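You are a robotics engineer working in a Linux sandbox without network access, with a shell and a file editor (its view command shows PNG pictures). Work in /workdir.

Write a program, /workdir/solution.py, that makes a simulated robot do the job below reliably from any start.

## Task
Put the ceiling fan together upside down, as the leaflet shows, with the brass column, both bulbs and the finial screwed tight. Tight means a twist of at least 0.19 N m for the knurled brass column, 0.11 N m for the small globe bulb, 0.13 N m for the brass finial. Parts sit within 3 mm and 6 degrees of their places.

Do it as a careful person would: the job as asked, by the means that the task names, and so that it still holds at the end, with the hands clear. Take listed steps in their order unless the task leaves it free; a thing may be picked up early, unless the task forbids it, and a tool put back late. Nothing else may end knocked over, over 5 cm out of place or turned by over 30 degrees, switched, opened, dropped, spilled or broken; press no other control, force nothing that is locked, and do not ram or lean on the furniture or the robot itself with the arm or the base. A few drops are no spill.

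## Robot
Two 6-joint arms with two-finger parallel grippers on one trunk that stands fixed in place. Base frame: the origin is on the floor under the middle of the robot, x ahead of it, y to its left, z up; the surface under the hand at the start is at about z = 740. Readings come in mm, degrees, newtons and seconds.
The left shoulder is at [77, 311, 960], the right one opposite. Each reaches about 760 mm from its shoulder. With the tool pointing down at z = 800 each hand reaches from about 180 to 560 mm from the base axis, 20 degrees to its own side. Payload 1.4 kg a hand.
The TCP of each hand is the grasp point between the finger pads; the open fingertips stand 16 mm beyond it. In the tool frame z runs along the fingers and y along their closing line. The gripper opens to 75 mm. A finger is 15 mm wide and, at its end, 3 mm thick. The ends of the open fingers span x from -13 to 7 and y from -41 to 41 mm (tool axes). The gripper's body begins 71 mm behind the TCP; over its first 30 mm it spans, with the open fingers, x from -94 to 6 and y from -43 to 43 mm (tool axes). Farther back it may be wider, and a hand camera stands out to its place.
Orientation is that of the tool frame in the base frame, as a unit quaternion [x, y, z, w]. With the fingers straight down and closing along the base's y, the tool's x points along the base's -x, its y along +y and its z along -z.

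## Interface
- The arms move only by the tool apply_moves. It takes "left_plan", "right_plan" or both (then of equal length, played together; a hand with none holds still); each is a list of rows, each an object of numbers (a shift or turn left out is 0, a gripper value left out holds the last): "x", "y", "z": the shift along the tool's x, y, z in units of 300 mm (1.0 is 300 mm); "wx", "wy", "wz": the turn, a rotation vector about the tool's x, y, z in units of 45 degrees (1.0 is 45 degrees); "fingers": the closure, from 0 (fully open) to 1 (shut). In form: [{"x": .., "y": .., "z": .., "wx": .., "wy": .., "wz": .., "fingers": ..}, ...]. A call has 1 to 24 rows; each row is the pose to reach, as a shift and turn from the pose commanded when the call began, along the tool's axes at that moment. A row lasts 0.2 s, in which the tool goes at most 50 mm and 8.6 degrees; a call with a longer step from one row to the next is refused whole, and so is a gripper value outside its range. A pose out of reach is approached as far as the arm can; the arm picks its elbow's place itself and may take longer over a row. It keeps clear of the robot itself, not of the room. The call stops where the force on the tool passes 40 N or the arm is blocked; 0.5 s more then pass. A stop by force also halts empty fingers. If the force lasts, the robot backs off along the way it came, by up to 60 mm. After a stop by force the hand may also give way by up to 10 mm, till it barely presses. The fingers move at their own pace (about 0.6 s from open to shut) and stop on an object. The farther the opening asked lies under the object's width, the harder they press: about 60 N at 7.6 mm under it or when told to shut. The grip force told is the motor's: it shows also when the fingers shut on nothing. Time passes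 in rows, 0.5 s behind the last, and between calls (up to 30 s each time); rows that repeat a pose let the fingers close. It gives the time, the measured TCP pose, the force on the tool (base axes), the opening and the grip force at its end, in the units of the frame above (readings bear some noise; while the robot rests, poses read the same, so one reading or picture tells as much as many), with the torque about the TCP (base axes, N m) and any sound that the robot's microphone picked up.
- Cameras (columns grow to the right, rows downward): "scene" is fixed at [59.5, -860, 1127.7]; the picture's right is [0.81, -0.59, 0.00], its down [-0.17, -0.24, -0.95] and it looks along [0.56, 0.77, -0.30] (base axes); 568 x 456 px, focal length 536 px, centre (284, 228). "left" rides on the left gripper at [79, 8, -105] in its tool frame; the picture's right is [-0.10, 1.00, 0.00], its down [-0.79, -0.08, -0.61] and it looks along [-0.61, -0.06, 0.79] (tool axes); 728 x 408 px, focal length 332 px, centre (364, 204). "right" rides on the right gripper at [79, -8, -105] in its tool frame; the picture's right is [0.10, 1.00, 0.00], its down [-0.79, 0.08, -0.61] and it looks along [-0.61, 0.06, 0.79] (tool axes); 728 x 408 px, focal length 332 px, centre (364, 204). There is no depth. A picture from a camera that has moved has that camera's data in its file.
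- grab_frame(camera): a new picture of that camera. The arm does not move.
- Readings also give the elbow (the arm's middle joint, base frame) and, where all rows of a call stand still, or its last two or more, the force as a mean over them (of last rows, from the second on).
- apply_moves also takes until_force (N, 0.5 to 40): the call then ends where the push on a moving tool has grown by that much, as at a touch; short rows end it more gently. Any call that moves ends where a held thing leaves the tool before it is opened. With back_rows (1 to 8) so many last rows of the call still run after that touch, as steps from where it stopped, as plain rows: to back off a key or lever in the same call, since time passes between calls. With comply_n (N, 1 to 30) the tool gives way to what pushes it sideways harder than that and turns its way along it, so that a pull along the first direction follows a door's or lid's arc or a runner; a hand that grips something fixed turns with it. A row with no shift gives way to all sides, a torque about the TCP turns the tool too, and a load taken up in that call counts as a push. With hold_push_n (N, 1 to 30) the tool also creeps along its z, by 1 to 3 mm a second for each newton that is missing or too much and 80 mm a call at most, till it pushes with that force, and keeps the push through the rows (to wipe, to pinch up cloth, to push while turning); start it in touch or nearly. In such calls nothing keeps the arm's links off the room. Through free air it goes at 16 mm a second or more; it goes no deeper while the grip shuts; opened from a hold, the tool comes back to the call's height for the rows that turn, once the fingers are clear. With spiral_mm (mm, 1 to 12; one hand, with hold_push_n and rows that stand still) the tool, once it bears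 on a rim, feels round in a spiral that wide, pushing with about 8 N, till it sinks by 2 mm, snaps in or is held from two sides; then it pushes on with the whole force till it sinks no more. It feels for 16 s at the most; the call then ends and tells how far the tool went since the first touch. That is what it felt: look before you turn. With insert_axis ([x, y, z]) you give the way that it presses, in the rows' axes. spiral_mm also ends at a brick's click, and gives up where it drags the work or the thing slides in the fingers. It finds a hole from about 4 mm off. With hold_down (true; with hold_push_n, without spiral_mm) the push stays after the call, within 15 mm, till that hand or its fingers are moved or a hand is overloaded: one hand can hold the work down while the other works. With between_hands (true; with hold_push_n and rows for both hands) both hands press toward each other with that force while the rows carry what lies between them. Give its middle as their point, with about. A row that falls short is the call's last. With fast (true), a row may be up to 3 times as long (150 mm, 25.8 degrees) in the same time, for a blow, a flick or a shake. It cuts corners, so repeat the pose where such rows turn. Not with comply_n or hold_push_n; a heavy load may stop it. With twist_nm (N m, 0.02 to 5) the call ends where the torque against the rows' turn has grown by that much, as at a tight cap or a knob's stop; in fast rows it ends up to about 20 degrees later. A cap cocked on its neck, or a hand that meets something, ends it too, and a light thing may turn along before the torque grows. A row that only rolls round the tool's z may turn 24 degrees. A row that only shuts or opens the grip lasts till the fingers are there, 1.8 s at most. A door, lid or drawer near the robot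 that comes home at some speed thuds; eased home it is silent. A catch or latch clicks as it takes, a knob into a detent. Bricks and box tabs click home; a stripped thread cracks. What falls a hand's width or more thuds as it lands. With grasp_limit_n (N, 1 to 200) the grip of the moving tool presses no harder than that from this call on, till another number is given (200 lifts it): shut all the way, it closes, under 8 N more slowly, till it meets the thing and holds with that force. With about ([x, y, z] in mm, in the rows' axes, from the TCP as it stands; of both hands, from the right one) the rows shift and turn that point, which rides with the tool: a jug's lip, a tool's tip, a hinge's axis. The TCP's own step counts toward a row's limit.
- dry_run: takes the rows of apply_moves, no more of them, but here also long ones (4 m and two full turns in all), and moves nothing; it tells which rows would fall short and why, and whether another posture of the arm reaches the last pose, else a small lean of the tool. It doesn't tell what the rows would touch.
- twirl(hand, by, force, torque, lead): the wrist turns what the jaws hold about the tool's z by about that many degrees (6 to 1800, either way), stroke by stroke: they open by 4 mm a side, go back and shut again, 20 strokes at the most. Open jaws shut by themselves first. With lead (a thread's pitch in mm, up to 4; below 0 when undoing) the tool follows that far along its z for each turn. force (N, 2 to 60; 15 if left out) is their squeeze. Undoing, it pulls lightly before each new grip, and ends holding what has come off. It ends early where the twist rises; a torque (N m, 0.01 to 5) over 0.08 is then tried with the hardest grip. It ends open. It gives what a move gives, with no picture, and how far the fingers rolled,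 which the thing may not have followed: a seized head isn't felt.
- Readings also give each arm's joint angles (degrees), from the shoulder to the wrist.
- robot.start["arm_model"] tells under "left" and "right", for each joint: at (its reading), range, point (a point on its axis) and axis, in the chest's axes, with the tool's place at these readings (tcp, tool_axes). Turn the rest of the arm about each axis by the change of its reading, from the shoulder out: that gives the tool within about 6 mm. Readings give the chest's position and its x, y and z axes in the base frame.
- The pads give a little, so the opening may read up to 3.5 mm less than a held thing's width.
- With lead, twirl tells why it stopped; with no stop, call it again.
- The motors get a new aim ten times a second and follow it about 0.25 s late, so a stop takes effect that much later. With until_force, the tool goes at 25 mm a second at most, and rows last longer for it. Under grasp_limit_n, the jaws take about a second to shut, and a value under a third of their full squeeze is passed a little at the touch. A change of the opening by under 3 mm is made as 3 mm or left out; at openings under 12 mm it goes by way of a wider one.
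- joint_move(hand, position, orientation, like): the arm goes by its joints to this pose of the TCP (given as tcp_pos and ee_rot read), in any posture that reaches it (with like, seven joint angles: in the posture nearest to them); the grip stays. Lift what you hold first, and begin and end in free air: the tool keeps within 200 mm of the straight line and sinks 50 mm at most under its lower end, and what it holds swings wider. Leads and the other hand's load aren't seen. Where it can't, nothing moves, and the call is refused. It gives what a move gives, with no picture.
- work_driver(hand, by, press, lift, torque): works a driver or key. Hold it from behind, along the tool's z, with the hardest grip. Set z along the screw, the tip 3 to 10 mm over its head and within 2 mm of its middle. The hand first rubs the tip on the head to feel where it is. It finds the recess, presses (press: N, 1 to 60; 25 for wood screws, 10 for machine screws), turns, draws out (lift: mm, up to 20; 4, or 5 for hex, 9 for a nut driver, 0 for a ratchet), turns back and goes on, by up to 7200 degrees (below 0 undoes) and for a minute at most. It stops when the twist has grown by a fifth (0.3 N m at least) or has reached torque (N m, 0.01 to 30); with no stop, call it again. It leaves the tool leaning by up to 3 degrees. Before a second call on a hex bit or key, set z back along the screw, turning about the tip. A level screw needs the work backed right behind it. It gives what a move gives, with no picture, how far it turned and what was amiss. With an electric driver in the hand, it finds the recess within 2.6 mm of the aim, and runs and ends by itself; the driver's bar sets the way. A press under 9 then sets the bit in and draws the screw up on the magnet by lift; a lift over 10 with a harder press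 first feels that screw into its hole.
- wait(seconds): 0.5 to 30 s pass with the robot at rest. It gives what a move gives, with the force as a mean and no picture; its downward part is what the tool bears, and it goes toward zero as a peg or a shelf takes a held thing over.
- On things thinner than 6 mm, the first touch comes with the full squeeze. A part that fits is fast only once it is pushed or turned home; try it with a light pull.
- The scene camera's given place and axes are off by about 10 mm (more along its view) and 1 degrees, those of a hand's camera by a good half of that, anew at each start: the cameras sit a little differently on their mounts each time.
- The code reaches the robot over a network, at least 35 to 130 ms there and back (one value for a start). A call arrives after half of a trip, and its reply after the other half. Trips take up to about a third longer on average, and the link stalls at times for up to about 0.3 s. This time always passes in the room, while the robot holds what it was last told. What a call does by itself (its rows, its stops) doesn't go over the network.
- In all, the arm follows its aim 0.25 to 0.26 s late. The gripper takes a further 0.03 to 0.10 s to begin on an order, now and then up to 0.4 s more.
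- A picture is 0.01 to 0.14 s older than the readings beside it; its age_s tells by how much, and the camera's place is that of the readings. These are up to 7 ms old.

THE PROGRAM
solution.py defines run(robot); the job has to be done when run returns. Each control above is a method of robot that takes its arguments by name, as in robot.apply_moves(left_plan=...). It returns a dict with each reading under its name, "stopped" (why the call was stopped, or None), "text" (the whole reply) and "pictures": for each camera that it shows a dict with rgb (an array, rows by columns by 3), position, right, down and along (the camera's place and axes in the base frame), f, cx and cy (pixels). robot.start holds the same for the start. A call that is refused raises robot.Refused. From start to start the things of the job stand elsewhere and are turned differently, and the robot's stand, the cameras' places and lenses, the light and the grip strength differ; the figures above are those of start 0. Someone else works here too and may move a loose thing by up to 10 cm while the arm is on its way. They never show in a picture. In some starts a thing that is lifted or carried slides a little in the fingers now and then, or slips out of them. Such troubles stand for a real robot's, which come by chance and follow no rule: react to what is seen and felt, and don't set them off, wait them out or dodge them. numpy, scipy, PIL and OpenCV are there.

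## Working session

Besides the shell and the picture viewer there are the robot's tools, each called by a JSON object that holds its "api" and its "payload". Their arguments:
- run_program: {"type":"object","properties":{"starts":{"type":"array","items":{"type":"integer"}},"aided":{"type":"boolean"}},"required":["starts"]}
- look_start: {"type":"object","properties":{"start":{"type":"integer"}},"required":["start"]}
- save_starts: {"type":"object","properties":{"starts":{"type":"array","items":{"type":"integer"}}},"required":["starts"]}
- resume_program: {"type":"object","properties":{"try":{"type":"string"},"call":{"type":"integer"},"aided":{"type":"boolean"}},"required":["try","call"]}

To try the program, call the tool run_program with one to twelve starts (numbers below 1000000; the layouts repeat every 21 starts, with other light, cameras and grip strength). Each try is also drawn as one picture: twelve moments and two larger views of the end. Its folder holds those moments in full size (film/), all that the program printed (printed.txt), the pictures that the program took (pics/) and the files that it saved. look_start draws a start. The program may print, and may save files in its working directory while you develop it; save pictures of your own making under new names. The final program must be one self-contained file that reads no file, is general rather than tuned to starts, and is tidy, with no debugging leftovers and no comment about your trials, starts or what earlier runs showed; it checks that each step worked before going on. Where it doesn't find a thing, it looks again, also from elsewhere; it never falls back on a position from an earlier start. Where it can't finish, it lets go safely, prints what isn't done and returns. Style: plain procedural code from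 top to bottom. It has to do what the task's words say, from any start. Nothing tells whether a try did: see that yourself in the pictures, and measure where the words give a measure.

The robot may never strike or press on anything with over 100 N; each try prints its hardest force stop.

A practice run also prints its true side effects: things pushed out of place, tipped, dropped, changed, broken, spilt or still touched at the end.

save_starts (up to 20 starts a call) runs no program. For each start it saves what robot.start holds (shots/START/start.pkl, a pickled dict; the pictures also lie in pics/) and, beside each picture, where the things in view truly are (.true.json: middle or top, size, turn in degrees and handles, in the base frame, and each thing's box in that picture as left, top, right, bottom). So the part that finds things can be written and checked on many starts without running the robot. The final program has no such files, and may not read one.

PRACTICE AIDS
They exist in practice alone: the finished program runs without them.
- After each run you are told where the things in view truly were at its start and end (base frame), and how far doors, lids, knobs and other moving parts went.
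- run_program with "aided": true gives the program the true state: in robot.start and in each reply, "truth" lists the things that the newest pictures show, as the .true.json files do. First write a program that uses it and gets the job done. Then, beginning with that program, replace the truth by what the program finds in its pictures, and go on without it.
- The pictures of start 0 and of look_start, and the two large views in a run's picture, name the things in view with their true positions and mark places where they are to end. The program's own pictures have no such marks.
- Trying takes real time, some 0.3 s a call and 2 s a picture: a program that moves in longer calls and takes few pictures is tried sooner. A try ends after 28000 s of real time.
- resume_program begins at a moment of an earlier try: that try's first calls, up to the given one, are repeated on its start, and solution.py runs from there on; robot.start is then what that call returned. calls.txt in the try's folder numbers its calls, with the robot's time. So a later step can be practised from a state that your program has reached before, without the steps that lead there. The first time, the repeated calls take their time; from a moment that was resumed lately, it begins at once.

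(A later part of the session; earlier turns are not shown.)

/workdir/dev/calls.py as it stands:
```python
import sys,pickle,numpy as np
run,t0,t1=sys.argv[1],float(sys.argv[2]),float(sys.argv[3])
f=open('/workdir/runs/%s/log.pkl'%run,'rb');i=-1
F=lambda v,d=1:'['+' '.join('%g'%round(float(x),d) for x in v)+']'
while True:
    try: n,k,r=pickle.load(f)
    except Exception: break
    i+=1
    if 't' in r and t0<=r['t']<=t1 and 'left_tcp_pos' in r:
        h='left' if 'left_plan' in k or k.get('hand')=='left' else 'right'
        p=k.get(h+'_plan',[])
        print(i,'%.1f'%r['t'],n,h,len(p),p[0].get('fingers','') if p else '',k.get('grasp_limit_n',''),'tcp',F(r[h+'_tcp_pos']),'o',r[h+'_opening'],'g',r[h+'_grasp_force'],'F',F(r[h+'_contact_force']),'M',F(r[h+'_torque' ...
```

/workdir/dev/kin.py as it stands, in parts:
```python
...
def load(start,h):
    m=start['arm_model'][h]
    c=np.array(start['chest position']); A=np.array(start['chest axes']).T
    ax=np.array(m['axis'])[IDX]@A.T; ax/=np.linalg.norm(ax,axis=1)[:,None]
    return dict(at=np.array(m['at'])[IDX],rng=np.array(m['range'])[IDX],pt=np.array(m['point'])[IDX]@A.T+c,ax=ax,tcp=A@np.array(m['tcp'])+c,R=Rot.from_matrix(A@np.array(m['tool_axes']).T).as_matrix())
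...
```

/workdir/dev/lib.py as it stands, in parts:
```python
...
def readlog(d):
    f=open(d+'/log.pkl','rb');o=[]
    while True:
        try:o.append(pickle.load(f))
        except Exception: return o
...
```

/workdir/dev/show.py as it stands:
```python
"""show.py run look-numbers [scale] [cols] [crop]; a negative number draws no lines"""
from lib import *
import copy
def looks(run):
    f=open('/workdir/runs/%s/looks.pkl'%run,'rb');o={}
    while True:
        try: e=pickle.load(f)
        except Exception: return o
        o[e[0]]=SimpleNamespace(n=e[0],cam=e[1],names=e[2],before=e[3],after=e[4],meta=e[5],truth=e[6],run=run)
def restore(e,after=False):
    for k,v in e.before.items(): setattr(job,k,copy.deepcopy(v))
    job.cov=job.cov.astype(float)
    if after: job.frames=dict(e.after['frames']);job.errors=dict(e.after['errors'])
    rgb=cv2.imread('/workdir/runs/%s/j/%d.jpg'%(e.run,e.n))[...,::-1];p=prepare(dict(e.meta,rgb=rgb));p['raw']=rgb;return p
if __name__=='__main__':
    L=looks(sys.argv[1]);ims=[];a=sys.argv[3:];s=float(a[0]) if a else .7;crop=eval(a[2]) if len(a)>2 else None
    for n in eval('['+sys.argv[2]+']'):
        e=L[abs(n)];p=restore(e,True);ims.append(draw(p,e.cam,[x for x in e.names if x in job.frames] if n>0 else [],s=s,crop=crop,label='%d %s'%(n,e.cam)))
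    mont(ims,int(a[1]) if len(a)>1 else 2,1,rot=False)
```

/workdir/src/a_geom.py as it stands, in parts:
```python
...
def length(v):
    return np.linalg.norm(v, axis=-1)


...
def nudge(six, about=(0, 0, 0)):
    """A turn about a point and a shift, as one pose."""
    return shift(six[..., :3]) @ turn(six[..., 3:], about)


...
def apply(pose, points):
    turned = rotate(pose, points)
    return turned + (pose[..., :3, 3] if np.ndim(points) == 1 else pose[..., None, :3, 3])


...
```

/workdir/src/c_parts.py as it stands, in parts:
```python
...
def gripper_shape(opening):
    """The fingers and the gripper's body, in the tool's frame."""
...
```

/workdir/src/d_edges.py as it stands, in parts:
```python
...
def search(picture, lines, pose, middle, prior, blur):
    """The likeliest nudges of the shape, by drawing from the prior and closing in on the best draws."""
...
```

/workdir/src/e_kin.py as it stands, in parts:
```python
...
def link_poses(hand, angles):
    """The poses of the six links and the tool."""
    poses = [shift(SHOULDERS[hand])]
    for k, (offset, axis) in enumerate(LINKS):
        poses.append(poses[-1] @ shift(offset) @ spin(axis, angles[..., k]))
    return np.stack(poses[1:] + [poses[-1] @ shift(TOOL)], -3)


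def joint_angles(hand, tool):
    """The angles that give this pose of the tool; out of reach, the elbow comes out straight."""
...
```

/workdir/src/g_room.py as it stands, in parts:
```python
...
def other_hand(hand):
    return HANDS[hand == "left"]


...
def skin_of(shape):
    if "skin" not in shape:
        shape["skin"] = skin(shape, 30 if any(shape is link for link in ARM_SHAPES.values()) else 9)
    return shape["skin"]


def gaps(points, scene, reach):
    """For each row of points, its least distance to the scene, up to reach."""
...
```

View /workdir/v/m.png

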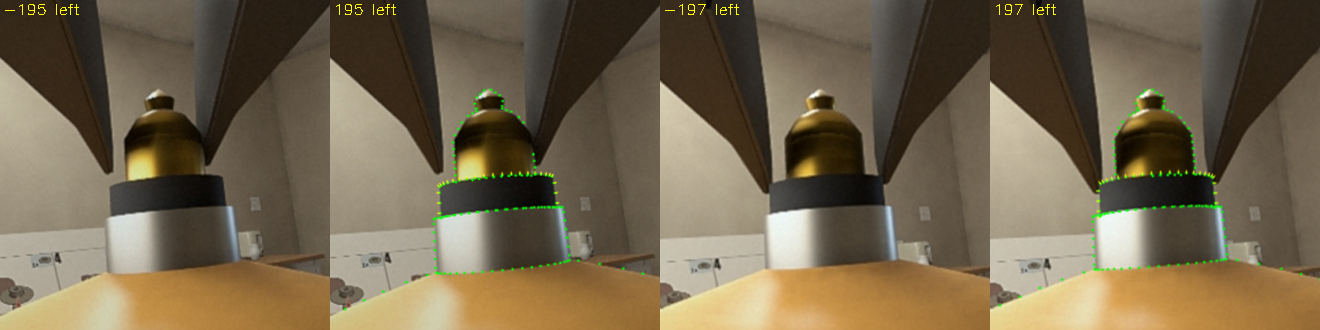

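```bash
cd /workdir && awk '$1+0>=150 && $1+0<=305' runs/017_start65/trace.txt | cut -c1-210
```

```text
 151.0  #31 L motor 306/0.68[2.2 0.9 1.3]; board 66/0.47; shade 83/0.74[2.4 -0.3 2.8]; B1 10/0.45
 153.6  #32 L motor 414/0.63[-2.2 0.2 -0.5]; board 64/0.35; motor 414/0.63
 155.9  #33 L motor 472/0.56; board 44/0.35; motor 472/0.56
 157.3  = close_on F[0 -0.2 0] M[-0.04 -0.07 -0.01] o11.9 g60 [81.1 -0.2 92.4 0.2 -136 -0.2] motor[565 -50 835] y-90 t0
 157.3  = miss_of_motor [-77.6 55.3] -42.8 motor[565 -50 835] y-90 t0
 165.6  #34 L motor 430/0.50[-0.9 -1 -5.8]; board 112/0.43[0.6 0.3 0.5]
 165.6  = miss_of_motor [7.6 23.2] 4.3 motor[479 -19 835] y-137 t0
 170.2  #35 L motor 431/0.51[-1 -0.8 -4.9]; board 135/0.45
 170.2  = miss_of_motor [2.1 14] 2.5 motor[485 -9 835] y-135 t0
 174.6  #36 L motor 437/0.50[-1 -0.5 -4.2]; board 142/0.44
 174.6  = miss_of_motor [2.2 12.4] 2.4 motor[485 -8 835] y-135 t0
 178.9  #37 L motor 437/0.51[-1 -0.3 -2.7]; board 155/0.47
 183.0  #38 L motor 265/0.69[-1 0.1 0.1]; board 213/0.59; shade 42/0.79; P1 167/0.59; P2 194/0.50; finial 12/0.51; B1 32/0.48; B2 45/0.56
 183.0  = miss_of_motor [1.2 6.7] 1.1 motor[486 -2 835] y-134 t0
 183.0 > put_in paddle 2
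 183.0  = best_fitting_grasp 0.33 right [400 -379 790 -1 -169 1]
 183.0  > take right paddle 2 [24 0 14 0 -172 0]
 191.5   #39 R board 153/0.69[0.8 -2.9 -0.2]; P1 209/0.68; P2 116/0.70[0.5 0.3 -1.8]; washer 74/0.81; finial 29/0.64; B2 56/0.62
 194.0   #40 R board 144/0.66[-1 0.2 1.1]; P2 102/0.64[-1 -0.6 -0.8]
 196.2   #41 R board 157/0.64; P2 91/0.62
 197.7   = close_on F[-2.1 0.5 0] M[0.01 0 -0.01] o17.3 g60 [22 0.2 18.7 -0.2 172.7 -1] motor[486 -2 835] y-134 t0 paddle[507 400 764] y0 t3 paddle[507 275 764] y0 t3 paddle[507 -375 764] y0 t3 paddle[506 -500 
 200.0  #42 R board 136/0.72[-0.5 -0.4 0.7]; P2 56/0.66[0.5 -1 -0.6]
 205.5  #43 R motor 114/0.66[1.4 0.8 0.7]; board 47/0.79; P2 45/0.85[-0.1 6.5 -0.2]
 211.6  #44 L 
 211.6  > enter right paddle 2 [481 -59 836 0 0 -89]
 214.8   #45 R motor 255/0.55[0.8 0.9 1]; board 50/0.86; P2 44/0.80
 214.8   #46 L 
 214.8   = look_twice [9.3 3.3 35.9 1.5 -2.6 0.7] F[-0.4 0.5 -0.4] M[0.08 0 0.03] o17.3 g60
 218.0   = settle [-0.27 0.6 -0.39 0.63 -0.21 -0.31][0.4 -1.5 24.3 0.2 0 0]
 218.0   #47 R motor 212/0.54[-0.4 -0.7 -0.5]; board 38/0.84; P2 45/0.80
 218.0   #48 L 
 218.0   = look_twice [0.9 -2.3 24.2 0.2 -0.2 0] F[0.7 0 -1.7] M[0.12 0 0] o17.3 g60
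 221.2   = settle [-0.09 0.01 -0.06 -0.19 -0.08 -0.01][2.8 0.3 26.1 1.1 -0.5 0]
 223.7   = settle [0.03 0.04 -0.04 0.18 -0.05 0.01][0.7 0.7 26.2 1.1 0 0]
 226.1   = settle [0.07 -0.03 0.04 -0.41 -0.22 0.09][2.7 2.1 26.8 1.4 -0.5 0]
 228.6   = settle [-0.03 -0.01 -0.07 0.34 -0.28 -0.09][0.1 0.7 26.6 1.1 0.1 0]
 231.0   = settle [0.03 0.04 -0.05 0.21 0.1 0.09][0.8 0.1 25.9 0.8 0 -0.1]
 231.0   = line_up [0.8 0.1 25.9 0.8 0 -0.1] F[-1.9 -0.6 -1.8] M[0.08 -0.01 0.01] o17.3 g60
 233.3   = sink [-1.4 -0.7 16.3 0.5 1.1 0] F[-1.2 -0.3 -0.9] M[0.07 -0.01 -0.06] o17.3 g60
 235.1   = sink [-1 -1.1 16.2 0.5 1 -0.1] F[-0.7 -0.6 -1.7] M[0.11 -0.01 0.02] o17.3 g60
 235.1   #49 R motor 223/0.53; board 33/0.84; P2 41/0.78
 235.1   #50 L 
 235.1   = look_twice [-1.3 -0.7 16.3 0.6 0.9 0] F[-0.7 -0.6 -1.7] M[0.11 -0.01 0.02] o17.3 g60
 239.7  #51 R motor 202/0.53[-0.8 -1.1 -0.7]; board 34/0.82; P2 40/0.81
 239.7  #52 L 
 239.7  = look_twice [1.5 -2.1 5.7 -0.1 -0.2 -0.1] F[-0.2 -0.9 5.5] M[-0.38 -0.01 -0.08] o17.3 g60
 242.1  #53 R motor 200/0.54; board 34/0.83; P2 40/0.80
 242.1  #54 L 
 242.1  = look_twice [1.5 -2.1 5.6 -0.1 -0.3 -0.1] F[-1.6 -1.1 5.8] M[-0.2 0.01 -0.02] o17.3 g60
 244.4  #55 R motor 197/0.51; board 34/0.83; P2 40/0.80
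 244.4  #56 L 
 244.4  = look_twice [1.8 -2.6 5.3 -0.2 -0.4 -0.1] F[-0.9 -2.3 6.6] M[-0.2 -0.02 0.02] o17.3 g60
 246.8  #57 R motor 196/0.52[-0.4 0.2 1]; board 34/0.83; P2 40/0.81
 246.8  #58 L 
 246.8  = look_twice [1.8 -2.4 4.9 -0.1 -0.7 -0.1] F[-2.7 -1.2 8.7] M[-0.33 -0.02 0.01] o17.3 g60
 246.8  FAILED in lower : the paddle 2 won't go down
 246.8 > clear_hands 
 249.5  > lay_down right paddle 2 [430 -229 767 -7 10 -71]
 252.9   #59 R board 192/0.72[0.1 1.4 2]; P2 45/0.75
 261.3   #60 R board 182/0.69[-0.4 -0.7 0]; P2 82/0.65[-0.8 0.7 -2]
 264.2  #61 R board 175/0.74; P2 113/0.70[0.3 -1.3 2.3]; finial 47/0.76; B2 26/0.59[-0.7 -0.1 -0.7]
 270.1  #62 L motor 383/0.52[-0.7 -1.9 -1.1]; board 230/0.54; shade 65/0.69[-0.4 -0.1 -0.8]; pan 61/0.65; cover 97/0.71; column 76/0.78[-0.1 0.3 0.8]; P1 18/0.51; P2 95/0.22; P2 84/0.47[-4.4 4.7 1]; P3 171/0.73
 275.0 #63 R motor 434/0.61[-0.9 -1.6 0.5]; board 306/0.62; shade 10/0.73; pan 120/0.70; cover 41/0.74; P1 182/0.66; P2 219/0.61[6.2 1.2 -3.2]; P3 44/0.80; washer 42/0.81; finial 15/0.54; B1 8/0.34; B2 29/0.77
 275.0 > shove [481 0 749 0 0 -39]
 275.0  = miss_of_motor [1.2 6.8] 5.4 motor[486 -2 835] y-134 t0
 281.6  #64 L board 10/0.35; shade 52/0.62[2.5 -0.1 0.3]
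 285.9  #65 L board 20/0.38
 285.9  FAILED in shove : the motor is not where it was
 285.9 > clear_hands 
 290.7  #66 L motor 385/0.51; board 236/0.54; shade 65/0.69; pan 64/0.65; cover 98/0.73; column 76/0.78; P1 32/0.65; P2 83/0.48; P3 174/0.73; P4 157/0.67; B1 17/0.33
 292.8 #67 R motor 436/0.61; board 309/0.62; shade 9/0.68; pan 115/0.70; cover 41/0.72; P1 180/0.67; P2 219/0.62; P3 41/0.79; washer 42/0.81; finial 15/0.53; B1 9/0.29; B2 30/0.77
 292.8 > shove [481 0 749 0 0 -39]
 292.8  = miss_of_motor [1.3 7] 5.4 motor[486 -2 835] y-134 t0
 299.2  #68 L board 14/0.37; shade 55/0.65[2.7 0.3 0.6]
 303.5  #69 L board 16/0.42
 303.5  FAILED in shove : the motor is not where it was
 303.5 > clear_hands 
```

View /workdir/runs/017_start65/film.png

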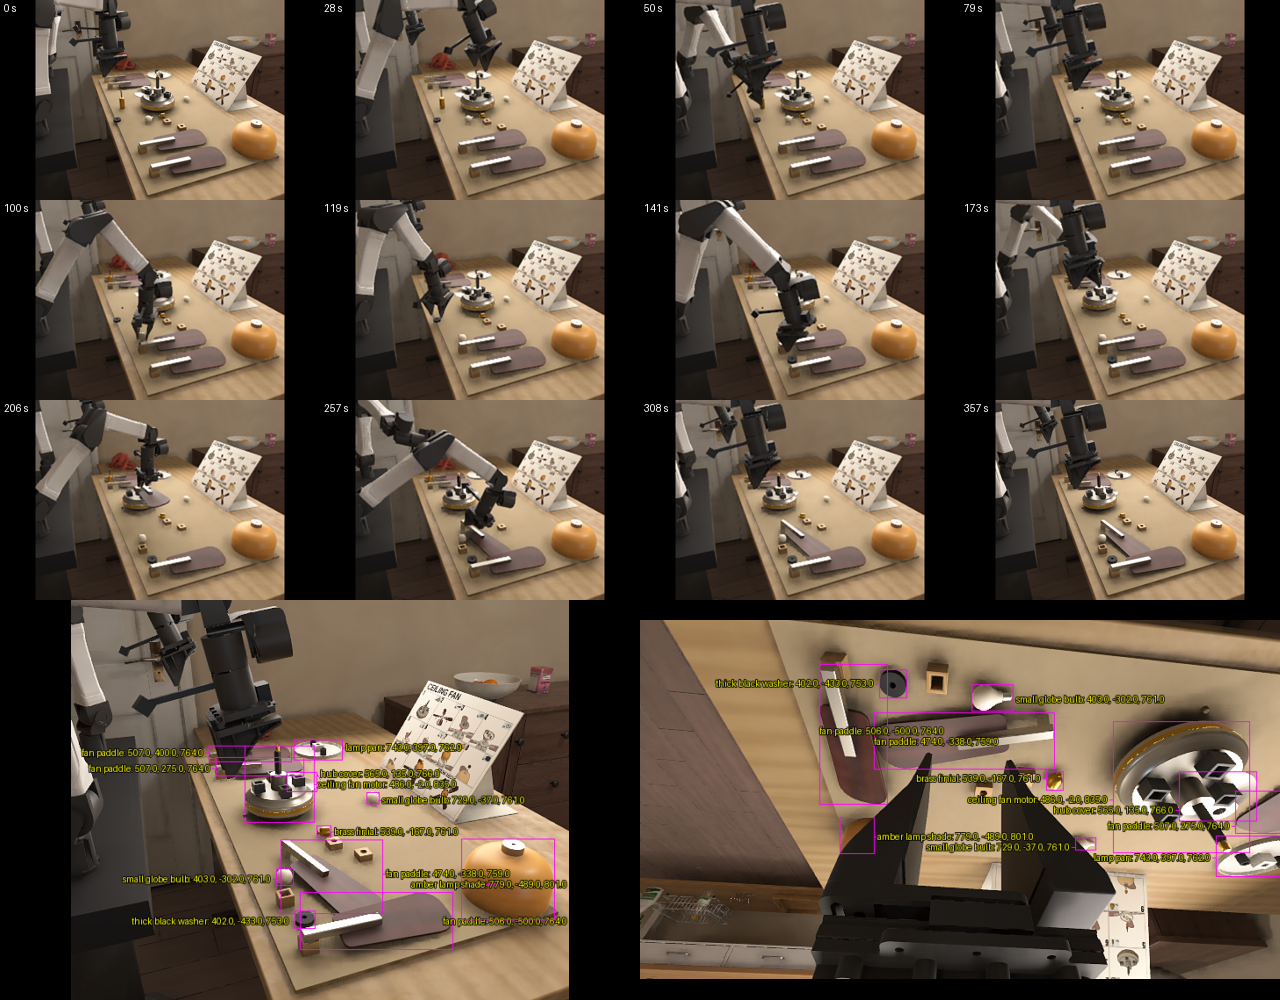

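```bash
cd /workdir/dev && python show.py 017_start65 "44,51,64,65,32,43" 0.8 2; cat ../src/f_track.py
```

```text
# ---------------------------------------------------------------- keeping track
# One Kalman filter holds the errors of both arms, of the cameras' mounts and of every part's pose.
# Each frame rides on a parent: the world, a hand or another part. Its error is a nudge about its
# middle along the parent's axes. An arm's errors are, per joint, an offset, a flex under load
# and a play that changes as it moves, and then a shift of its shoulder.

ARM_MEAN = np.r_[np.zeros(6), [0, 0.02, 0.04, 0.5, 1.2, 0.3], np.zeros(9)]
PLAY = np.array([0.06, 0.06, 0.08, 0.15, 0.15, 0.15])
ARM_SPREAD = np.r_[[0.5, 0.6, 0.6, 3, 1.5, 2], [0.01, 0.04, 0.08, 0.3, 0.7, 0.5], PLAY, [8, 6, 6]]


def reserve(name, spread):
    """Gives a name its share of the filter, with errors that are independent of all others."""
    if name not in job.slots:
        job.slots[name] = slice(len(job.cov), len(job.cov) + len(spread))
        job.cov = np.pad(job.cov, (0, len(spread)))
    slot = job.slots[name]
    job.cov[slot] = job.cov[:, slot] = 0
    job.cov[slot, slot] = np.diag(np.square(spread))


def attach(name, parent, pose, spread):
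    """Says where a frame is on its parent, and how far off that may be."""
    job.frames[name] = (parent, pose)
    reserve(name, spread)


def loosen(name, spread):
    """Allows for a frame having moved by about so much."""
    slot = job.slots[name]
    job.cov[slot, slot] += np.diag(np.square(spread))


def middle_of(name):
    return MIDDLES.get(kind_of(name), 0 * Z)


def parts():
    return [name for name in job.frames if kind_of(name) in SHAPES]


def riders(parent):
    return [name for name in parts() if job.frames[name][0] == parent]


def load_torques(hand, poses):
    """The joint torques from the weight of what the hand holds."""
    torques = 0 * poses[..., :6, 0, 0]
    for name in riders(hand):
        point = apply(poses[..., 6, :, :] @ job.frames[name][1], middle_of(name))
        torques = torques + joint_torques(poses, point, -WEIGHTS[kind_of(name)] * Z)
    return torques


def weight_torques(hand, angles):
    """The joint torques from the weight of the arm and its load."""
    poses = link_poses(hand, angles)
    return (load_torques(hand, poses) + joint_torques(poses, apply(poses[..., 6, :, :], [-35, 0, -120]), -9 * Z)
            + joint_torques(poses, poses[..., 3, :3, 3], -12 * Z) * [1, 1, 1, 0, 0, 0])


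def angle_errors(hand, angles):
    offsets, flex, play = job.errors[hand][:18].reshape(3, 6)
    return offsets + flex * weight_torques(hand, angles) + play


def true_links(hand, angles):
    """Where the links truly are when the joints read these angles."""
    return shift(job.errors[hand][18:]) @ link_poses(hand, angles + angle_errors(hand, angles))


def angles_for(hand, tool):
    """What the joints have to read for the tool to be truly at this pose."""
    angles = joint_angles(hand, shift(-job.errors[hand][18:]) @ tool)
    return angles - angle_errors(hand, angles - job.errors[hand][:6])


def twist_map(pose):
    """Turns a small nudge along a pose's axes and about its origin into one in the base frame."""
    axes = pose[:3, :3]
    return np.block([[axes, np.radians(np.cross(pose[:3, 3], axes.T)).T], [0 * axes, axes]])


def pose_of_frame(name):
    if name in HANDS:
        return true_links(name, job.angles[name])[6]
    return np.eye(4) if name == "world" else pose_of_frame(job.frames[name][0]) @ job.frames[name][1]


def rates_of(name):
    """How a frame moves with each error in the filter."""
    if name == "world":
        return np.zeros((6, len(job.cov)))
    if name in HANDS:
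        poses, rates = true_links(name, job.angles[name]), rates_of("world")
        twists = np.c_[np.radians(np.cross(poses[:6, :3, 3], joint_axes(poses))), joint_axes(poses)].T
        rates[:, job.slots[name]] = np.c_[twists, twists * weight_torques(name, job.angles[name]), twists, np.eye(6, 3)]
        return rates
    parent, pose = job.frames[name]
    rates = rates_of(parent)
    rates[:, job.slots[name]] = twist_map(pose_of_frame(parent) @ shift(apply(pose, middle_of(name))))
    return rates


def correct(errors):
    for hand in HANDS:
        job.errors[hand] = job.errors[hand] + errors[job.slots[hand]]
    for name, (parent, pose) in job.frames.items():
        job.frames[name] = (parent, nudge(errors[job.slots[name]], apply(pose, middle_of(name))) @ pose)


def take_readings(reply):
    """Notes a reply's readings. The finely read TCP sharpens the rounded angles."""
    job.reply = reply
    for hand in HANDS:
        read = np.delete(reply[hand + "_joint angles"], 2) - [0, 0, 0, 0, 90, 0]
        angles = read * ([-1, 1, 1, 1, -1, -1] if hand == "left" else 1)
        poses = link_poses(hand, angles)
        rates = np.radians(np.cross(joint_axes(poses), poses[6, :3, 3] - poses[:6, :3, 3]))
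        angles += rates @ np.linalg.solve(rates.T @ rates + np.eye(3), reply[hand + "_tcp_pos"] - poses[6, :3, 3])
        kept = np.exp(-max(0, np.abs(angles - job.angles.get(hand, angles)).max() - 0.2) / 12)
        play = job.slots[hand].start + np.arange(12, 18)
        job.errors[hand][12:18] *= kept
        job.cov[play] *= kept
        job.cov[:, play] *= kept
        job.cov[play, play] += (1 - kept ** 2) * PLAY ** 2
        job.angles[hand] = angles


def opening_of(hand):
    return int(round(job.reply[hand + "_opening"]))


def bodies_of(hand, opening=None):
    """The shapes that move with an arm, each with the number of its link and its pose on that link."""
    gripper = gripper_shape(opening_of(hand) if opening is None else int(opening))
    return ([(shape, link, np.eye(4)) for link, shape in [*ARM_SHAPES.items(), (6, WRISTS[hand]), (6, gripper)]]
            + [(SHAPES[kind_of(name)], 6, job.frames[name][1]) for name in riders(hand)])


def arm_shapes(hand):
    links = true_links(hand, job.angles[hand])
    return [(shape, links[link] @ pose) for shape, link, pose in bodies_of(hand)[:5]]


def blinds_for(camera, name):
    """What may hide a part from a camera, in the base frame."""
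    blinds = [(SHAPES[kind_of(other)], pose_of_frame(other), -0.4) for other in parts() if other != name]
    for hand in HANDS:
        blinds += [(*arm_shapes(hand)[4], 1.0)] if hand == camera else [(*body, 2.0) for body in arm_shapes(hand)]
    return blinds


def view_of(camera, name):
    """A part's shape, its pose and its blinds, in the camera's frame. A hand's name means its fingers."""
    back = inv(pose_of_frame(camera + " camera"))
    if name in HANDS:
        return finger_outline(name, opening_of(name)), back @ pose_of_frame(name), []
    blinds = [(shape, back @ pose, margin) for shape, pose, margin in blinds_for(camera, name)]
    return SHAPES[kind_of(name)], back @ pose_of_frame(name), blinds


def fit(picture, camera, name):
    """Fits a part to the picture within what is known of its place, and learns nothing yet."""
    shape, pose, blinds = view_of(camera, name)
    middle = apply(pose, middle_of(name))
    rates = inv(twist_map(pose_of_frame(camera + " camera") @ shift(middle)))
    rates = rates @ (rates_of(name) - rates_of(camera + " camera"))
    ray, far = unit(middle), length(middle)
    prior = rates @ job.cov @ rates.T + np.diag([(0.0006 * far) ** 2] * 3 + [0.25 ** 2] * 3)
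    prior[:3, :3] += np.outer(ray, ray) * (0.005 * far) ** 2
    six, posterior, amount, share = align(picture, shape, pose, middle, prior, blinds)
    return SimpleNamespace(six=six, gain=job.cov @ rates.T @ inv(prior), narrowed=prior - posterior, amount=amount,
                           share=share, evidence=amount * (share - 0.3) - six @ inv(prior) @ six / 8)


def sight(picture, camera, name, enough=0.4):
    """Looks for a part about where it should be, and learns from it if it is there."""
    for attempt in range(2):
        seen = fit(picture, camera, name)
        if seen.share < enough:
            break
        correct(seen.gain @ seen.six)
        if attempt or max(length(seen.six[:3]) / 8, length(seen.six[3:]) / 4) < 1:
            job.cov = job.cov - seen.gain @ seen.narrowed @ seen.gain.T
            job.cov = (job.cov + job.cov.T) / 2
            break
    return seen


def try_places(picture, camera, name, places, favour=0.0):
    """Attaches a part at that (parent, pose, spread) which fits the picture best, and returns the fit.

    The first place is favoured by a share of its lines.
    """
    fits = []
    for place in places:
        attach(name, *place)
        fits.append(fit(picture, camera, name))
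    best = int(np.argmax([seen.evidence + favour * seen.amount * (seen is fits[0]) for seen in fits]))
    attach(name, *places[best])
    return fits[best]


def begin_tracking(start):
    job.slots, job.frames, job.angles, job.cov = {}, {}, {}, np.zeros((0, 0))
    job.errors = {hand: ARM_MEAN.copy() for hand in HANDS}
    for hand in HANDS:
        reserve(hand, ARM_SPREAD)
        attach(hand + " camera", hand, nominal_mount(hand), [5, 4, 6, 0.45, 0.45, 0.45])
    attach("board", "world", shift(560, -25, FELT), [45, 45, 0.2, 0.1, 0.1, 2])
    take_readings(start)
    for hand in HANDS:
        sight(prepare(start["pictures"][hand]), hand, hand)
```

View /workdir/v/m.png

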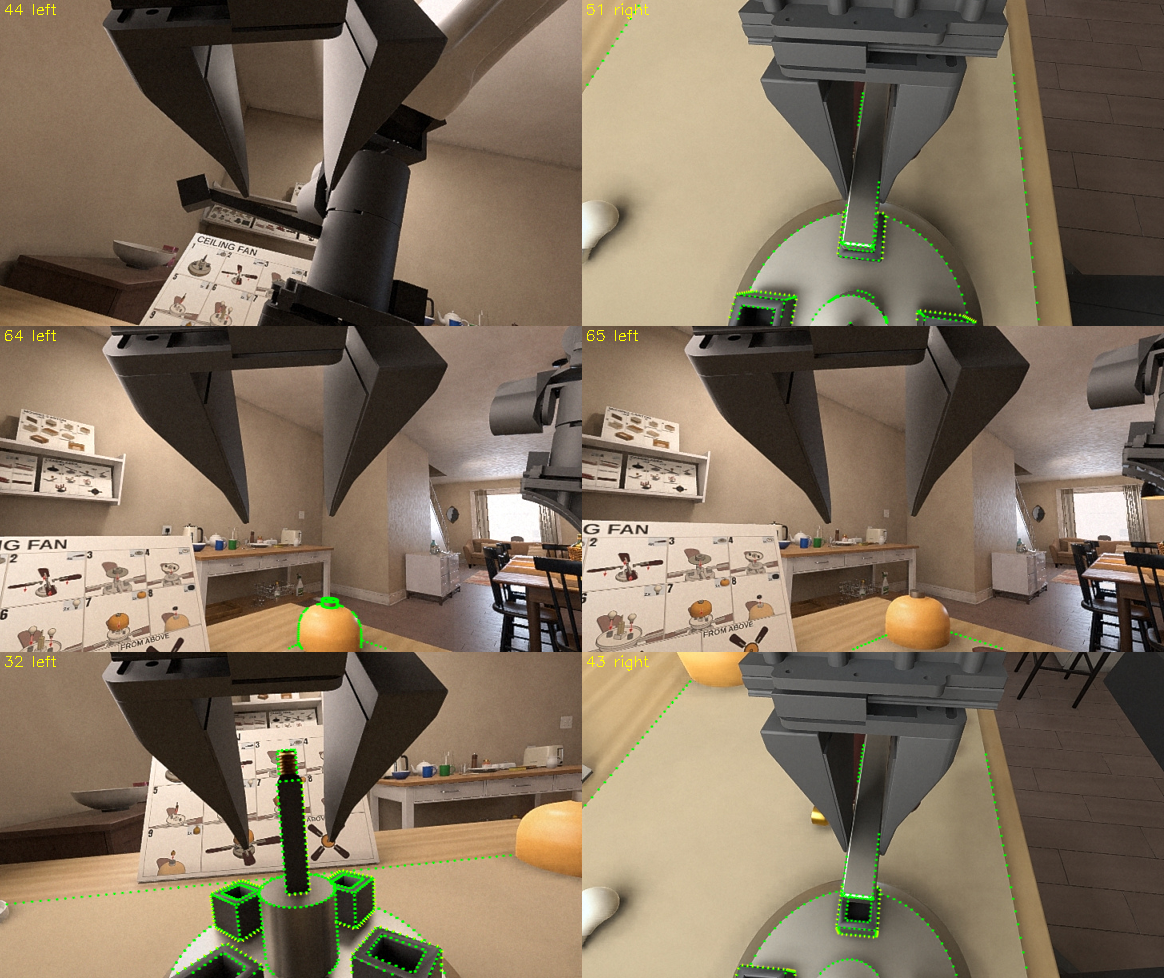

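```bash
cd /workdir && cat > dev/txt.py <<'E'
import sys,pickle,re,glob,collections
C=collections.Counter()
for d in sorted(glob.glob('/workdir/runs/%s'%sys.argv[1])):
    f=open(d+'/log.pkl','rb');i=-1
    while True:
        try: n,k,r=pickle.load(f)
        except Exception: break
        i+=1
        if 'text' not in r or n=='grab_frame': continue
        for l in r['text'].split('\n'):
            if re.match(r'(t|left_\w+|right_\w+|(left|right)_(joint angles|mean force)|chest \w+):',l): continue
            key=re.sub(r'[-\d.]+','N',l)[:110];C[key]+=1
            if len(sys.argv)>2 and re.search(sys.argv[2],l): print(d[-7:],i,r.get('t'),l[:330])
for k,v in C.most_common(): print(v,k)
E
python dev/txt.py "017_*" "short|reach|limit" | head -70
```

```text
start65 122 210.6 left hand out of reach, approached as far as the arm can: row 18 (row 18: the arm would meet the other arm; short by 17.0 mm and 2.0 degrees)
1944 right joints allow a turn about the tool's z of: [N, N]
1672 left joints allow a turn about the tool's z of: [N, N]
91 stops so far: N
3 stopped in row N (right hand): the held thing left the tool; the commanded pose is now the measured one
1 stopped in row N (left hand): the arm was blocked; the commanded pose is now the measured one
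1 stopped in row N (right hand): the arm was blocked; the commanded pose is now the measured one
1 left hand out of reach, approached as far as the arm can: row N (row N: the arm would meet the other arm; shor
1 heard: thud
```

```bash
cd /workdir && cat src/g_room.py; python dev/calls.py 017_start65 204 215; python - <<'E'
import pickle
f=open('/workdir/runs/017_start65/log.pkl','rb')
for i in range(125):
    n,k,r=pickle.load(f)
    if i in (121,122,123): print(i,n,len(k.get('left_plan',[])),r.get('text','')[:900],'\n')
E
```

```text
# ---------------------------------------------------------------- room to move
# Scenes are lists of (shape, pose) that an arm has to keep clear of.

PEDESTAL = bulk(block(-200, 160, 500, 600, 870))
FELT_BODY = bulk(block(-245, 245, 520, -30, 0))
TABLE_BODY = bulk(block(-400, 600, 900, -40, TABLE - FELT))
WALL = bulk(block(-600, 600, 100, -9, 95))


def other_hand(hand):
    return HANDS[hand == "left"]


def ground():
    return [(FELT_BODY, pose_of_frame("board")), (TABLE_BODY, pose_of_frame("board"))]


def body_of(name, pose=None):
    return SHAPES[kind_of(name)], pose_of_frame(name) if pose is None else pose


def scene_of(without=(), arm=None):
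    """The standing parts, what may lie beyond the board's sides and back, and an arm with its load."""
    scene = [body_of(name) for name in parts()
             if name not in without and (job.frames[name][0] not in HANDS or job.frames[name][0] == arm)]
    walls = pose_of_frame("board") @ np.array([shift(795 * Y), shift(-795 * Y), shift(420 * X) @ spin(Z, 90)])
    return scene + [(PEDESTAL, np.eye(4))] + [(WALL, pose) for pose in walls] + (arm_shapes(arm) if arm else [])


def skin_of(shape):
    if "skin" not in shape:
        shape["skin"] = skin(shape, 30 if any(shape is link for link in ARM_SHAPES.values()) else 9)
    return shape["skin"]


def gaps(points, scene, reach):
    """For each row of points, its least distance to the scene, up to reach."""
    least = np.full(len(points), float(reach))
    rows, points = np.repeat(np.arange(len(points)), points.shape[1]), points.reshape(-1, 3)
    order = np.argsort(points[:, 2])
    rows, points = rows[order], points[order]
    for shape, pose in scene:
        corners = apply(pose, np.vstack(shape["solids"]))
        low, high = corners.min(0) - reach, corners.max(0) + reach
        below = points[:np.searchsorted(points[:, 2], high[2])]
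        near = np.flatnonzero(((below > low) & (below < high)).all(1))
        local = apply(inv(pose), points[near])
        for planes, middle, radius in hulls(shape) if len(near) else []:
            close = np.flatnonzero(length(local - middle) < radius + reach)
            np.minimum.at(least, rows[near[close]], (local[close] @ planes[:, :3].T + planes[:, 3]).max(1))
    return least


def points_of(bodies, links):
    return np.concatenate([apply(links[:, link] @ pose, skin_of(shape)) for shape, link, pose in bodies], 1)


def clearance(hand, angles, scene, reach=30):
    """The room that the arm and its load have in each of these postures."""
    points = points_of(bodies_of(hand)[1:], true_links(hand, np.reshape(angles, (-1, 6))))
    return gaps(points.astype(np.float32), scene + ground(), reach).reshape(np.shape(angles)[:-1])


def comfort(hand, stages, scene, close, opening):
    """How well the empty hand can pass through stages of poses, from 0 (not at all) to 1.

    The fingertips have to keep well off the scene, but may come near the ground and the close bodies.
    """
    close = close + ground()
    angles = angles_for(hand, np.asarray(stages))
    ease = ((leeway(angles).min(0) - 1) / 12).clip(0, 1)
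    least = np.ones(len(ease))
    for postures in angles:
        able = np.flatnonzero(ease * least)
        if len(able):
            links = true_links(hand, postures[able])
            points = points_of(bodies_of(hand, opening)[1:5], links).astype(np.float32)
            tips = length(points[0] - links[0, 6, :3, 3]) < opening / 2 + 18
            rooms = [(gaps(points[:, tips], close, 3) - 0.3) / 2, (gaps(points[:, tips], scene, 8) - 1) / 7,
                     (gaps(points[:, ~tips], scene + close, 12) - 2) / 10]
            least[able] = np.minimum(least[able], np.clip(rooms, 0, 1).prod(0))
    return ease * least


def leeway(angles):
    """How far a posture is from the joints' limits."""
    return np.minimum(angles - LOWEST, HIGHEST - angles).min(-1)


def between(a, b, step):
    """Postures from a to b, without a, at most step degrees apart."""
    count = int(np.abs(b - a).max() / step) + 1
    return a + (b - a) * np.arange(1, count + 1)[:, None] / count


def straight(a, b, step=4.0):
    """Poses on the straight way from a to b, without a."""
    way, swing = b[:3, 3] - a[:3, 3], turn_of(b @ inv(a))
    count = int(max(length(way), 2 * length(swing)) / step) + 1
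    part = np.arange(1, count + 1)[:, None] / count
    return shift(way * part) @ turn(swing * part, a[:3, 3]) @ a


def route(hand, goal):
    """A path of postures to the goal that keeps clear of everything, by a lazily checked road map."""
    scene, ends = scene_of(arm=other_hand(hand)), np.array([job.angles[hand], goal])
    room = clearance(hand, ends, scene)
    tools = true_links(hand, ends)[:, 6]
    lifted = angles_for(hand, shift(np.outer([25, 50, 90, 150], Z))[:, None] @ tools)
    lifted = np.vstack([*lifted, *(ends - np.outer([6, 15, 30], np.eye(6)[1])[:, None])])
    dice = np.random.default_rng(0)
    around = ends[0] + dice.random((160, 1)) * (ends[1] - ends[0]) + dice.normal(size=(160, 6)) * 18 - [0, 18, 0, 0, 0, 0]
    nodes, checked = ends, {}
    for more, wanted in ((ends[:0], 20), (lifted, 20), (around[:40], 20), (around[40:], 20), (ends[:0], 6)):
        more = more[leeway(more) > -5].clip(LOWEST, HIGHEST)
        nodes = np.vstack([nodes, more[clearance(hand, more, scene) > 15] if len(more) else more])
        costs = 10 + length((nodes[:, None] - nodes) * [1.5, 1.5, 1.2, 0.7, 0.7, 0.5])
        for _ in range(40):
            for a, b in [pair for pair, least in checked.items() if least < wanted]:
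                costs[a, b] = costs[b, a] = np.inf
            before = dijkstra(costs, indices=1, return_predecessors=True)[1]
            if before[0] < 0:
                break
            stops = [0]
            while stops[-1] != 1:
                stops.append(before[stops[-1]])
            for pair in zip(stops, stops[1:]):
                if pair not in checked:
                    path = between(*nodes[list(pair)], 2.5)
                    away = length(true_links(hand, path)[:, None, 6, :3, 3] - tools[:, :3, 3])
                    rooms = clearance(hand, path, scene, reach=20)
                    checked[pair] = np.where(rooms < (room - 2 + 0.15 * away).min(1), rooms, 20).min()
                if checked[pair] < wanted:
                    break
            else:
                return nodes[stops[1:]]
    raise Failed("no free way for the %s arm" % hand)
120 205.5 apply_moves right 21   tcp [484.8 -79.5 892.1] o 17.3 g 60.4 F [-0.4 -0.7 -1.9] M [0.1 -0.04 -0.02] 
122 210.6 apply_moves left 24   tcp [376.7 -88.7 1051.1] o 40.0 g 0.1 F [-0.3 -0.5 -0.6] M [0.02 0.03 0] 
123 211.6 apply_moves left 2   tcp [379.7 -86.2 1051.1] o 40.0 g 0.1 F [0.4 -1.2 0.7] M [-0.03 0.01 0.01] 
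125 214.8 apply_moves right 11   tcp [493.6 -75.1 894.5] o 17.3 g 60.3 F [-0.4 0.5 -0.4] M [0.08 0 0.03] 
121 grab_frame 0 taken 

122 apply_moves 24 t: 210.6
left_tcp_pos: [376.7, -88.7, 1051.1]
left_ee_rot: [-0.128, 0.77, -0.114, 0.614]
left_contact_force: [-0.3, -0.5, -0.6]
left_torque: [0.02, 0.03, 0.0]
left_opening: 40.0
left_grasp_force: 0.1
left_joint angles: [66.1, 16.0, 0.0, 99.4, 2.6, 152.2, 45.2]
left_elbow: [98.0, 215.0, 1214.1]
left hand out of reach, approached as far as the arm can: row 18 (row 18: the arm would meet the other arm; short by 17.0 mm and 2.0 degrees)
right_tcp_pos: [485.0, -79.5, 892.4]
right_ee_rot: [0.688, 0.724, 0.013, -0.053]
right_contact_force: [-0.5, -0.6, -2.2]
right_torque: [0.09, -0.02, 0.01]
right_opening: 17.3
right_grasp_force: 60.0
right_joint angles: [20.3, 47.8, 0.0, 58.1, 75.4, 83.9, 107.3]
right_elbow: [262.1, -224.9, 1136.9]
left joints allow a turn about the tool's z of: [0.0, -70.0]
chest position: [0.0, -0.0, 959.9]
chest axes: [[1.0, 0.0, 0.0], [0.0, 1.0, 0.0], [0.0, 0.0, 1.0]] 

123 apply_moves 2 t: 211.6
left_tcp_pos: [379.7, -86.2, 1051.1]
left_ee_rot: [-0.131, 0.77, -0.112, 0.615]
left_contact_force: [0.4, -1.2, 0.7]
left_torque: [-0.03, 0.01, 0.01]
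left_opening: 40.0
left_grasp_force: 0.1
left_joint angles: [65.7, 16.0, 0.0, 99.4, 2.6, 152.1, 45.2]
left_elbow: [98.0, 215.0, 1214.1]
right_tcp_pos: [485.0, -79.5, 892.4]
right_ee_rot: [0.688, 0.724, 0.013, -0.053]
right_contact_force: [-0.3, -0.9, -1.5]
right_torque: [0.05, 0.01, -0.02]
right_opening: 17.3
right_grasp_force: 59.7
right_joint angles: [20.3, 47.8, 0.0, 58.1, 75.4, 83.9, 107.3]
right_elbow: [262.1, -224.9, 1136.9]
left joints allow a turn about the tool's z of: [0.0, -70.0]
chest position: [0.0, -0.0, 959.9]
chest axes: [[1.0, 0.0, 0.0], [0.0, 1.0, 0.0], [0.0, 0.0, 1.0]] 
```

```bash
cd /workdir/dev && cat > a1.py <<'E'
from show import *
def angles_of(r,h):
    read=np.delete(r[h+'_joint angles'],2)-[0,0,0,0,90,0];return read*([-1,1,1,1,-1,-1] if h=='left' else 1)
def pose(r,h): return link_poses(h,angles_of(r,h))[6]
def arm(h,a,o):
    L=link_poses(h,a);return [(s,L[k]) for k,s in [*ARM_SHAPES.items(),(6,WRISTS[h]),(6,gripper_shape(int(o)))]]
for s in (65,63,66,67,74,79,69,71,75,78,80,83):
    log=readlog('/workdir/runs/017_start%d'%s);last=log[0][2];res=[]
    for i,(n,k,r) in enumerate(log):
        if n=='apply_moves':
            h='left' if 'left_plan' in k else 'right';o=other_hand(h);p=k[h+'_plan']
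            if len(p)>3 and length(np.array(r['left_tcp_pos'])-r['right_tcp_pos'])<450:
                rows=np.array([[x.get(c,0) for c in('x','y','z','wx','wy','wz')] for x in p])*[300,300,300,45,45,45]
                T=np.array([pose(last,h)@nudge(x) for x in rows]);A=joint_angles(h,T);sc=arm(o,angles_of(r,o),r[o+'_opening'])
                best=[]
                for a in A:
                    G=[[gaps(apply(P,skin_of(S))[None],[b],80)[0] for b in sc] for S,P in arm(h,a,r[h+'_opening'])[1:]]
                    G=np.array(G);best.append((G.min(),np.unravel_index(G.argmin(),G.shape)))
                j=int(np.argmin([b[0] for b in best]));res.append((best[j][0],i,r['t'],h,j,best[j][1]))
                if 'out of reach' in r['text']: print([(round(b[0]),tuple(map(int,b[1]))) for b in best]);print(T[:,:3,3].round(0))
        if 'left_tcp_pos' in r: last=r
    res.sort();print(s,[(round(x[0]),x[2],x[3][0],tuple(map(int,x[5]))) for x in res[:5]])
E
timeout 560 python a1.py; cat ../src/e_kin.py
```

```text
[(80, (0, 0)), (80, (0, 0)), (80, (0, 0)), (80, (0, 0)), (80, (0, 0)), (80, (0, 0)), (80, (0, 0)), (80, (0, 0)), (80, (0, 0)), (80, (0, 0)), (57, (3, 3)), (73, (3, 3)), (80, (3, 2)), (63, (3, 2)), (47, (3, 2)), (35, (3, 2)), (27, (3, 2)), (26, (3, 2)), (23, (0, 0)), (12, (0, 0)), (15, (0, 0)), (30, (0, 0)), (33, (0, 0)), (32, (0, 0))]
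[[ 330.  354. 1030.]
 [ 362.  336. 1034.]
 [ 389.  310. 1039.]
 [ 410.  280. 1045.]
 [ 426.  248. 1052.]
 [ 438.  215. 1060.]
 [ 445.  181. 1068.]
 [ 448.  147. 1078.]
 [ 447.  112. 1088.]
 [ 441.   79. 1098.]
 [ 432.   46. 1109.]
 [ 419.   15. 1120.]
 [ 402.  -14. 1131.]
 [ 383.  -41. 1142.]
 [ 363.  -65. 1142.]
 [ 368.  -77. 1099.]
 [ 371.  -85. 1064.]
 [ 373.  -91. 1028.]
 [ 375.  -95.  992.]
 [ 375.  -96.  957.]
 [ 374.  -94.  922.]
 [ 372.  -92.  899.]
 [ 372.  -91.  894.]
 [ 372.  -92.  896.]]
65 [(12, 210.6, 'l', (0, 0)), (31, 214.8, 'r', (1, 4)), (33, 246.8, 'r', (1, 4)), (34, 237.9, 'r', (1, 4)), (35, 244.4, 'r', (1, 4))]
63 [(2, 307.6, 'r', (3, 4)), (9, 302.9, 'r', (3, 4)), (11, 298.7, 'r', (3, 4)), (13, 305.2, 'r', (3, 4)), (13, 300.5, 'r', (3, 4))]
66 [(15, 247.5, 'r', (3, 4)), (16, 536.5, 'l', (2, 4)), (20, 439.7, 'r', (3, 4)), (22, 425.5, 'l', (3, 4)), (22, 449.9, 'r', (2, 4))]
67 [(15, 196.7, 'l', (3, 3)), (18, 371.0, 'r', (3, 4)), (24, 356.2, 'l', (3, 4)), (25, 475.6, 'r', (0, 0)), (27, 510.5, 'l', (2, 4))]
74 [(16, 550.1, 'l', (2, 4)), (18, 517.8, 'r', (3, 2)), (18, 539.5, 'l', (1, 4)), (20, 413.9, 'r', (1, 4)), (21, 245.9, 'l', (0, 0))]
79 [(18, 380.0, 'r', (3, 4)), (18, 664.7, 'l', (3, 4)), (20, 502.6, 'l', (1, 4)), (20, 239.7, 'l', (3, 4)), (21, 513.6, 'l', (2, 4))]
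69 [(31, 91.5, 'l', (3, 4)), (34, 179.4, 'l', (3, 4)), (37, 83.0, 'l', (3, 4)), (37, 456.3, 'l', (3, 4)), (37, 550.5, 'l', (3, 4))]
71 [(19, 442.0, 'l', (3, 4)), (24, 463.9, 'r', (3, 4)), (25, 444.5, 'r', (3, 4)), (27, 453.5, 'r', (3, 4)), (28, 447.9, 'r', (3, 4))]
75 [(19, 160.3, 'r', (3, 4)), (21, 168.5, 'l', (3, 4)), (22, 165.9, 'l', (3, 4)), (23, 178.7, 'l', (3, 4)), (24, 176.5, 'l', (3, 4))]
78 [(24, 177.1, 'r', (3, 4)), (27, 185.6, 'l', (3, 4)), (27, 182.9, 'l', (3, 4)), (27, 179.6, 'l', (3, 4)), (31, 188.9, 'l', (3, 4))]
80 [(27, 639.1, 'r', (3, 4)), (30, 198.1, 'r', (0, 4)), (30, 192.2, 'r', (0, 4)), (32, 631.6, 'r', (0, 4)), (33, 476.6, 'l', (3, 4))]
83 [(26, 508.7, 'r', (3, 4)), (27, 514.6, 'r', (3, 4)), (27, 518.9, 'r', (3, 4)), (28, 510.3, 'r', (3, 4)), (28, 512.1, 'r', (3, 4))]


# ---------------------------------------------------------------- the arms' joints
# Both arms are alike. Each link has an offset and an axis; the fifth angle counts from straight ahead.

HANDS = ("left", "right")
SHOULDERS = dict(left=np.array([60.0, 300, 960]), right=np.array([60.0, -300, 960]))
LINKS = [(0 * X, Z), (20 * X, Y), (264 * Z, Y), (245 * Z - 60 * X, Y), (74.2 * Z, X), (0 * X, Z)]
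TOOL = np.array([44, 0, 166.1])
LOWEST, HIGHEST = np.array([-120, -88, 22, -88, -88, -118]), np.array([120, 118, 175, 88, 88, 118])


def link_poses(hand, angles):
    """The poses of the six links and the tool."""
    poses = [shift(SHOULDERS[hand])]
    for k, (offset, axis) in enumerate(LINKS):
        poses.append(poses[-1] @ shift(offset) @ spin(axis, angles[..., k]))
    return np.stack(poses[1:] + [poses[-1] @ shift(TOOL)], -3)


def joint_angles(hand, tool):
    """The angles that give this pose of the tool; out of reach, the elbow comes out straight."""
    wrist = apply(tool, -TOOL) - SHOULDERS[hand]
    swing = heading(wrist)
    axes = spin(Z, -swing) @ tool
    lean = np.arctan2(axes[..., 0, 2], axes[..., 2, 2])
    out = length(wrist[..., :2]) - 20 - 74.2 * np.sin(lean)
    up = wrist[..., 2] - 74.2 * np.cos(lean)
    upper, fore = 264, np.hypot(60, 245)
    elbow = np.arccos(np.clip((out ** 2 + up ** 2 - upper ** 2 - fore ** 2) / (2 * upper * fore), -1, 1))
    shoulder = np.arctan2(out, up) - np.arctan2(fore * np.sin(elbow), upper + fore * np.cos(elbow))
    elbow = elbow + np.arctan2(60, 245)
    angles = [np.radians(swing), shoulder, elbow, lean - shoulder - elbow,
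              -np.arcsin(np.clip(axes[..., 1, 2], -1, 1)), np.arctan2(axes[..., 1, 0], axes[..., 1, 1])]
    return wrap(np.degrees(np.stack(angles, -1)))


def joint_axes(poses):
    return np.stack([rotate(poses[..., k, :, :], axis) for k, (_, axis) in enumerate(LINKS)], -2)


def joint_torques(poses, point, force, moment=0 * Z):
    """What a force (N) at a point and a moment (N m) come to at each joint."""
    levers = (np.asarray(point)[..., None, :] - poses[..., :6, :3, 3]) / 1000
    return (joint_axes(poses) * (np.cross(levers, force) + moment)).sum(-1)
```

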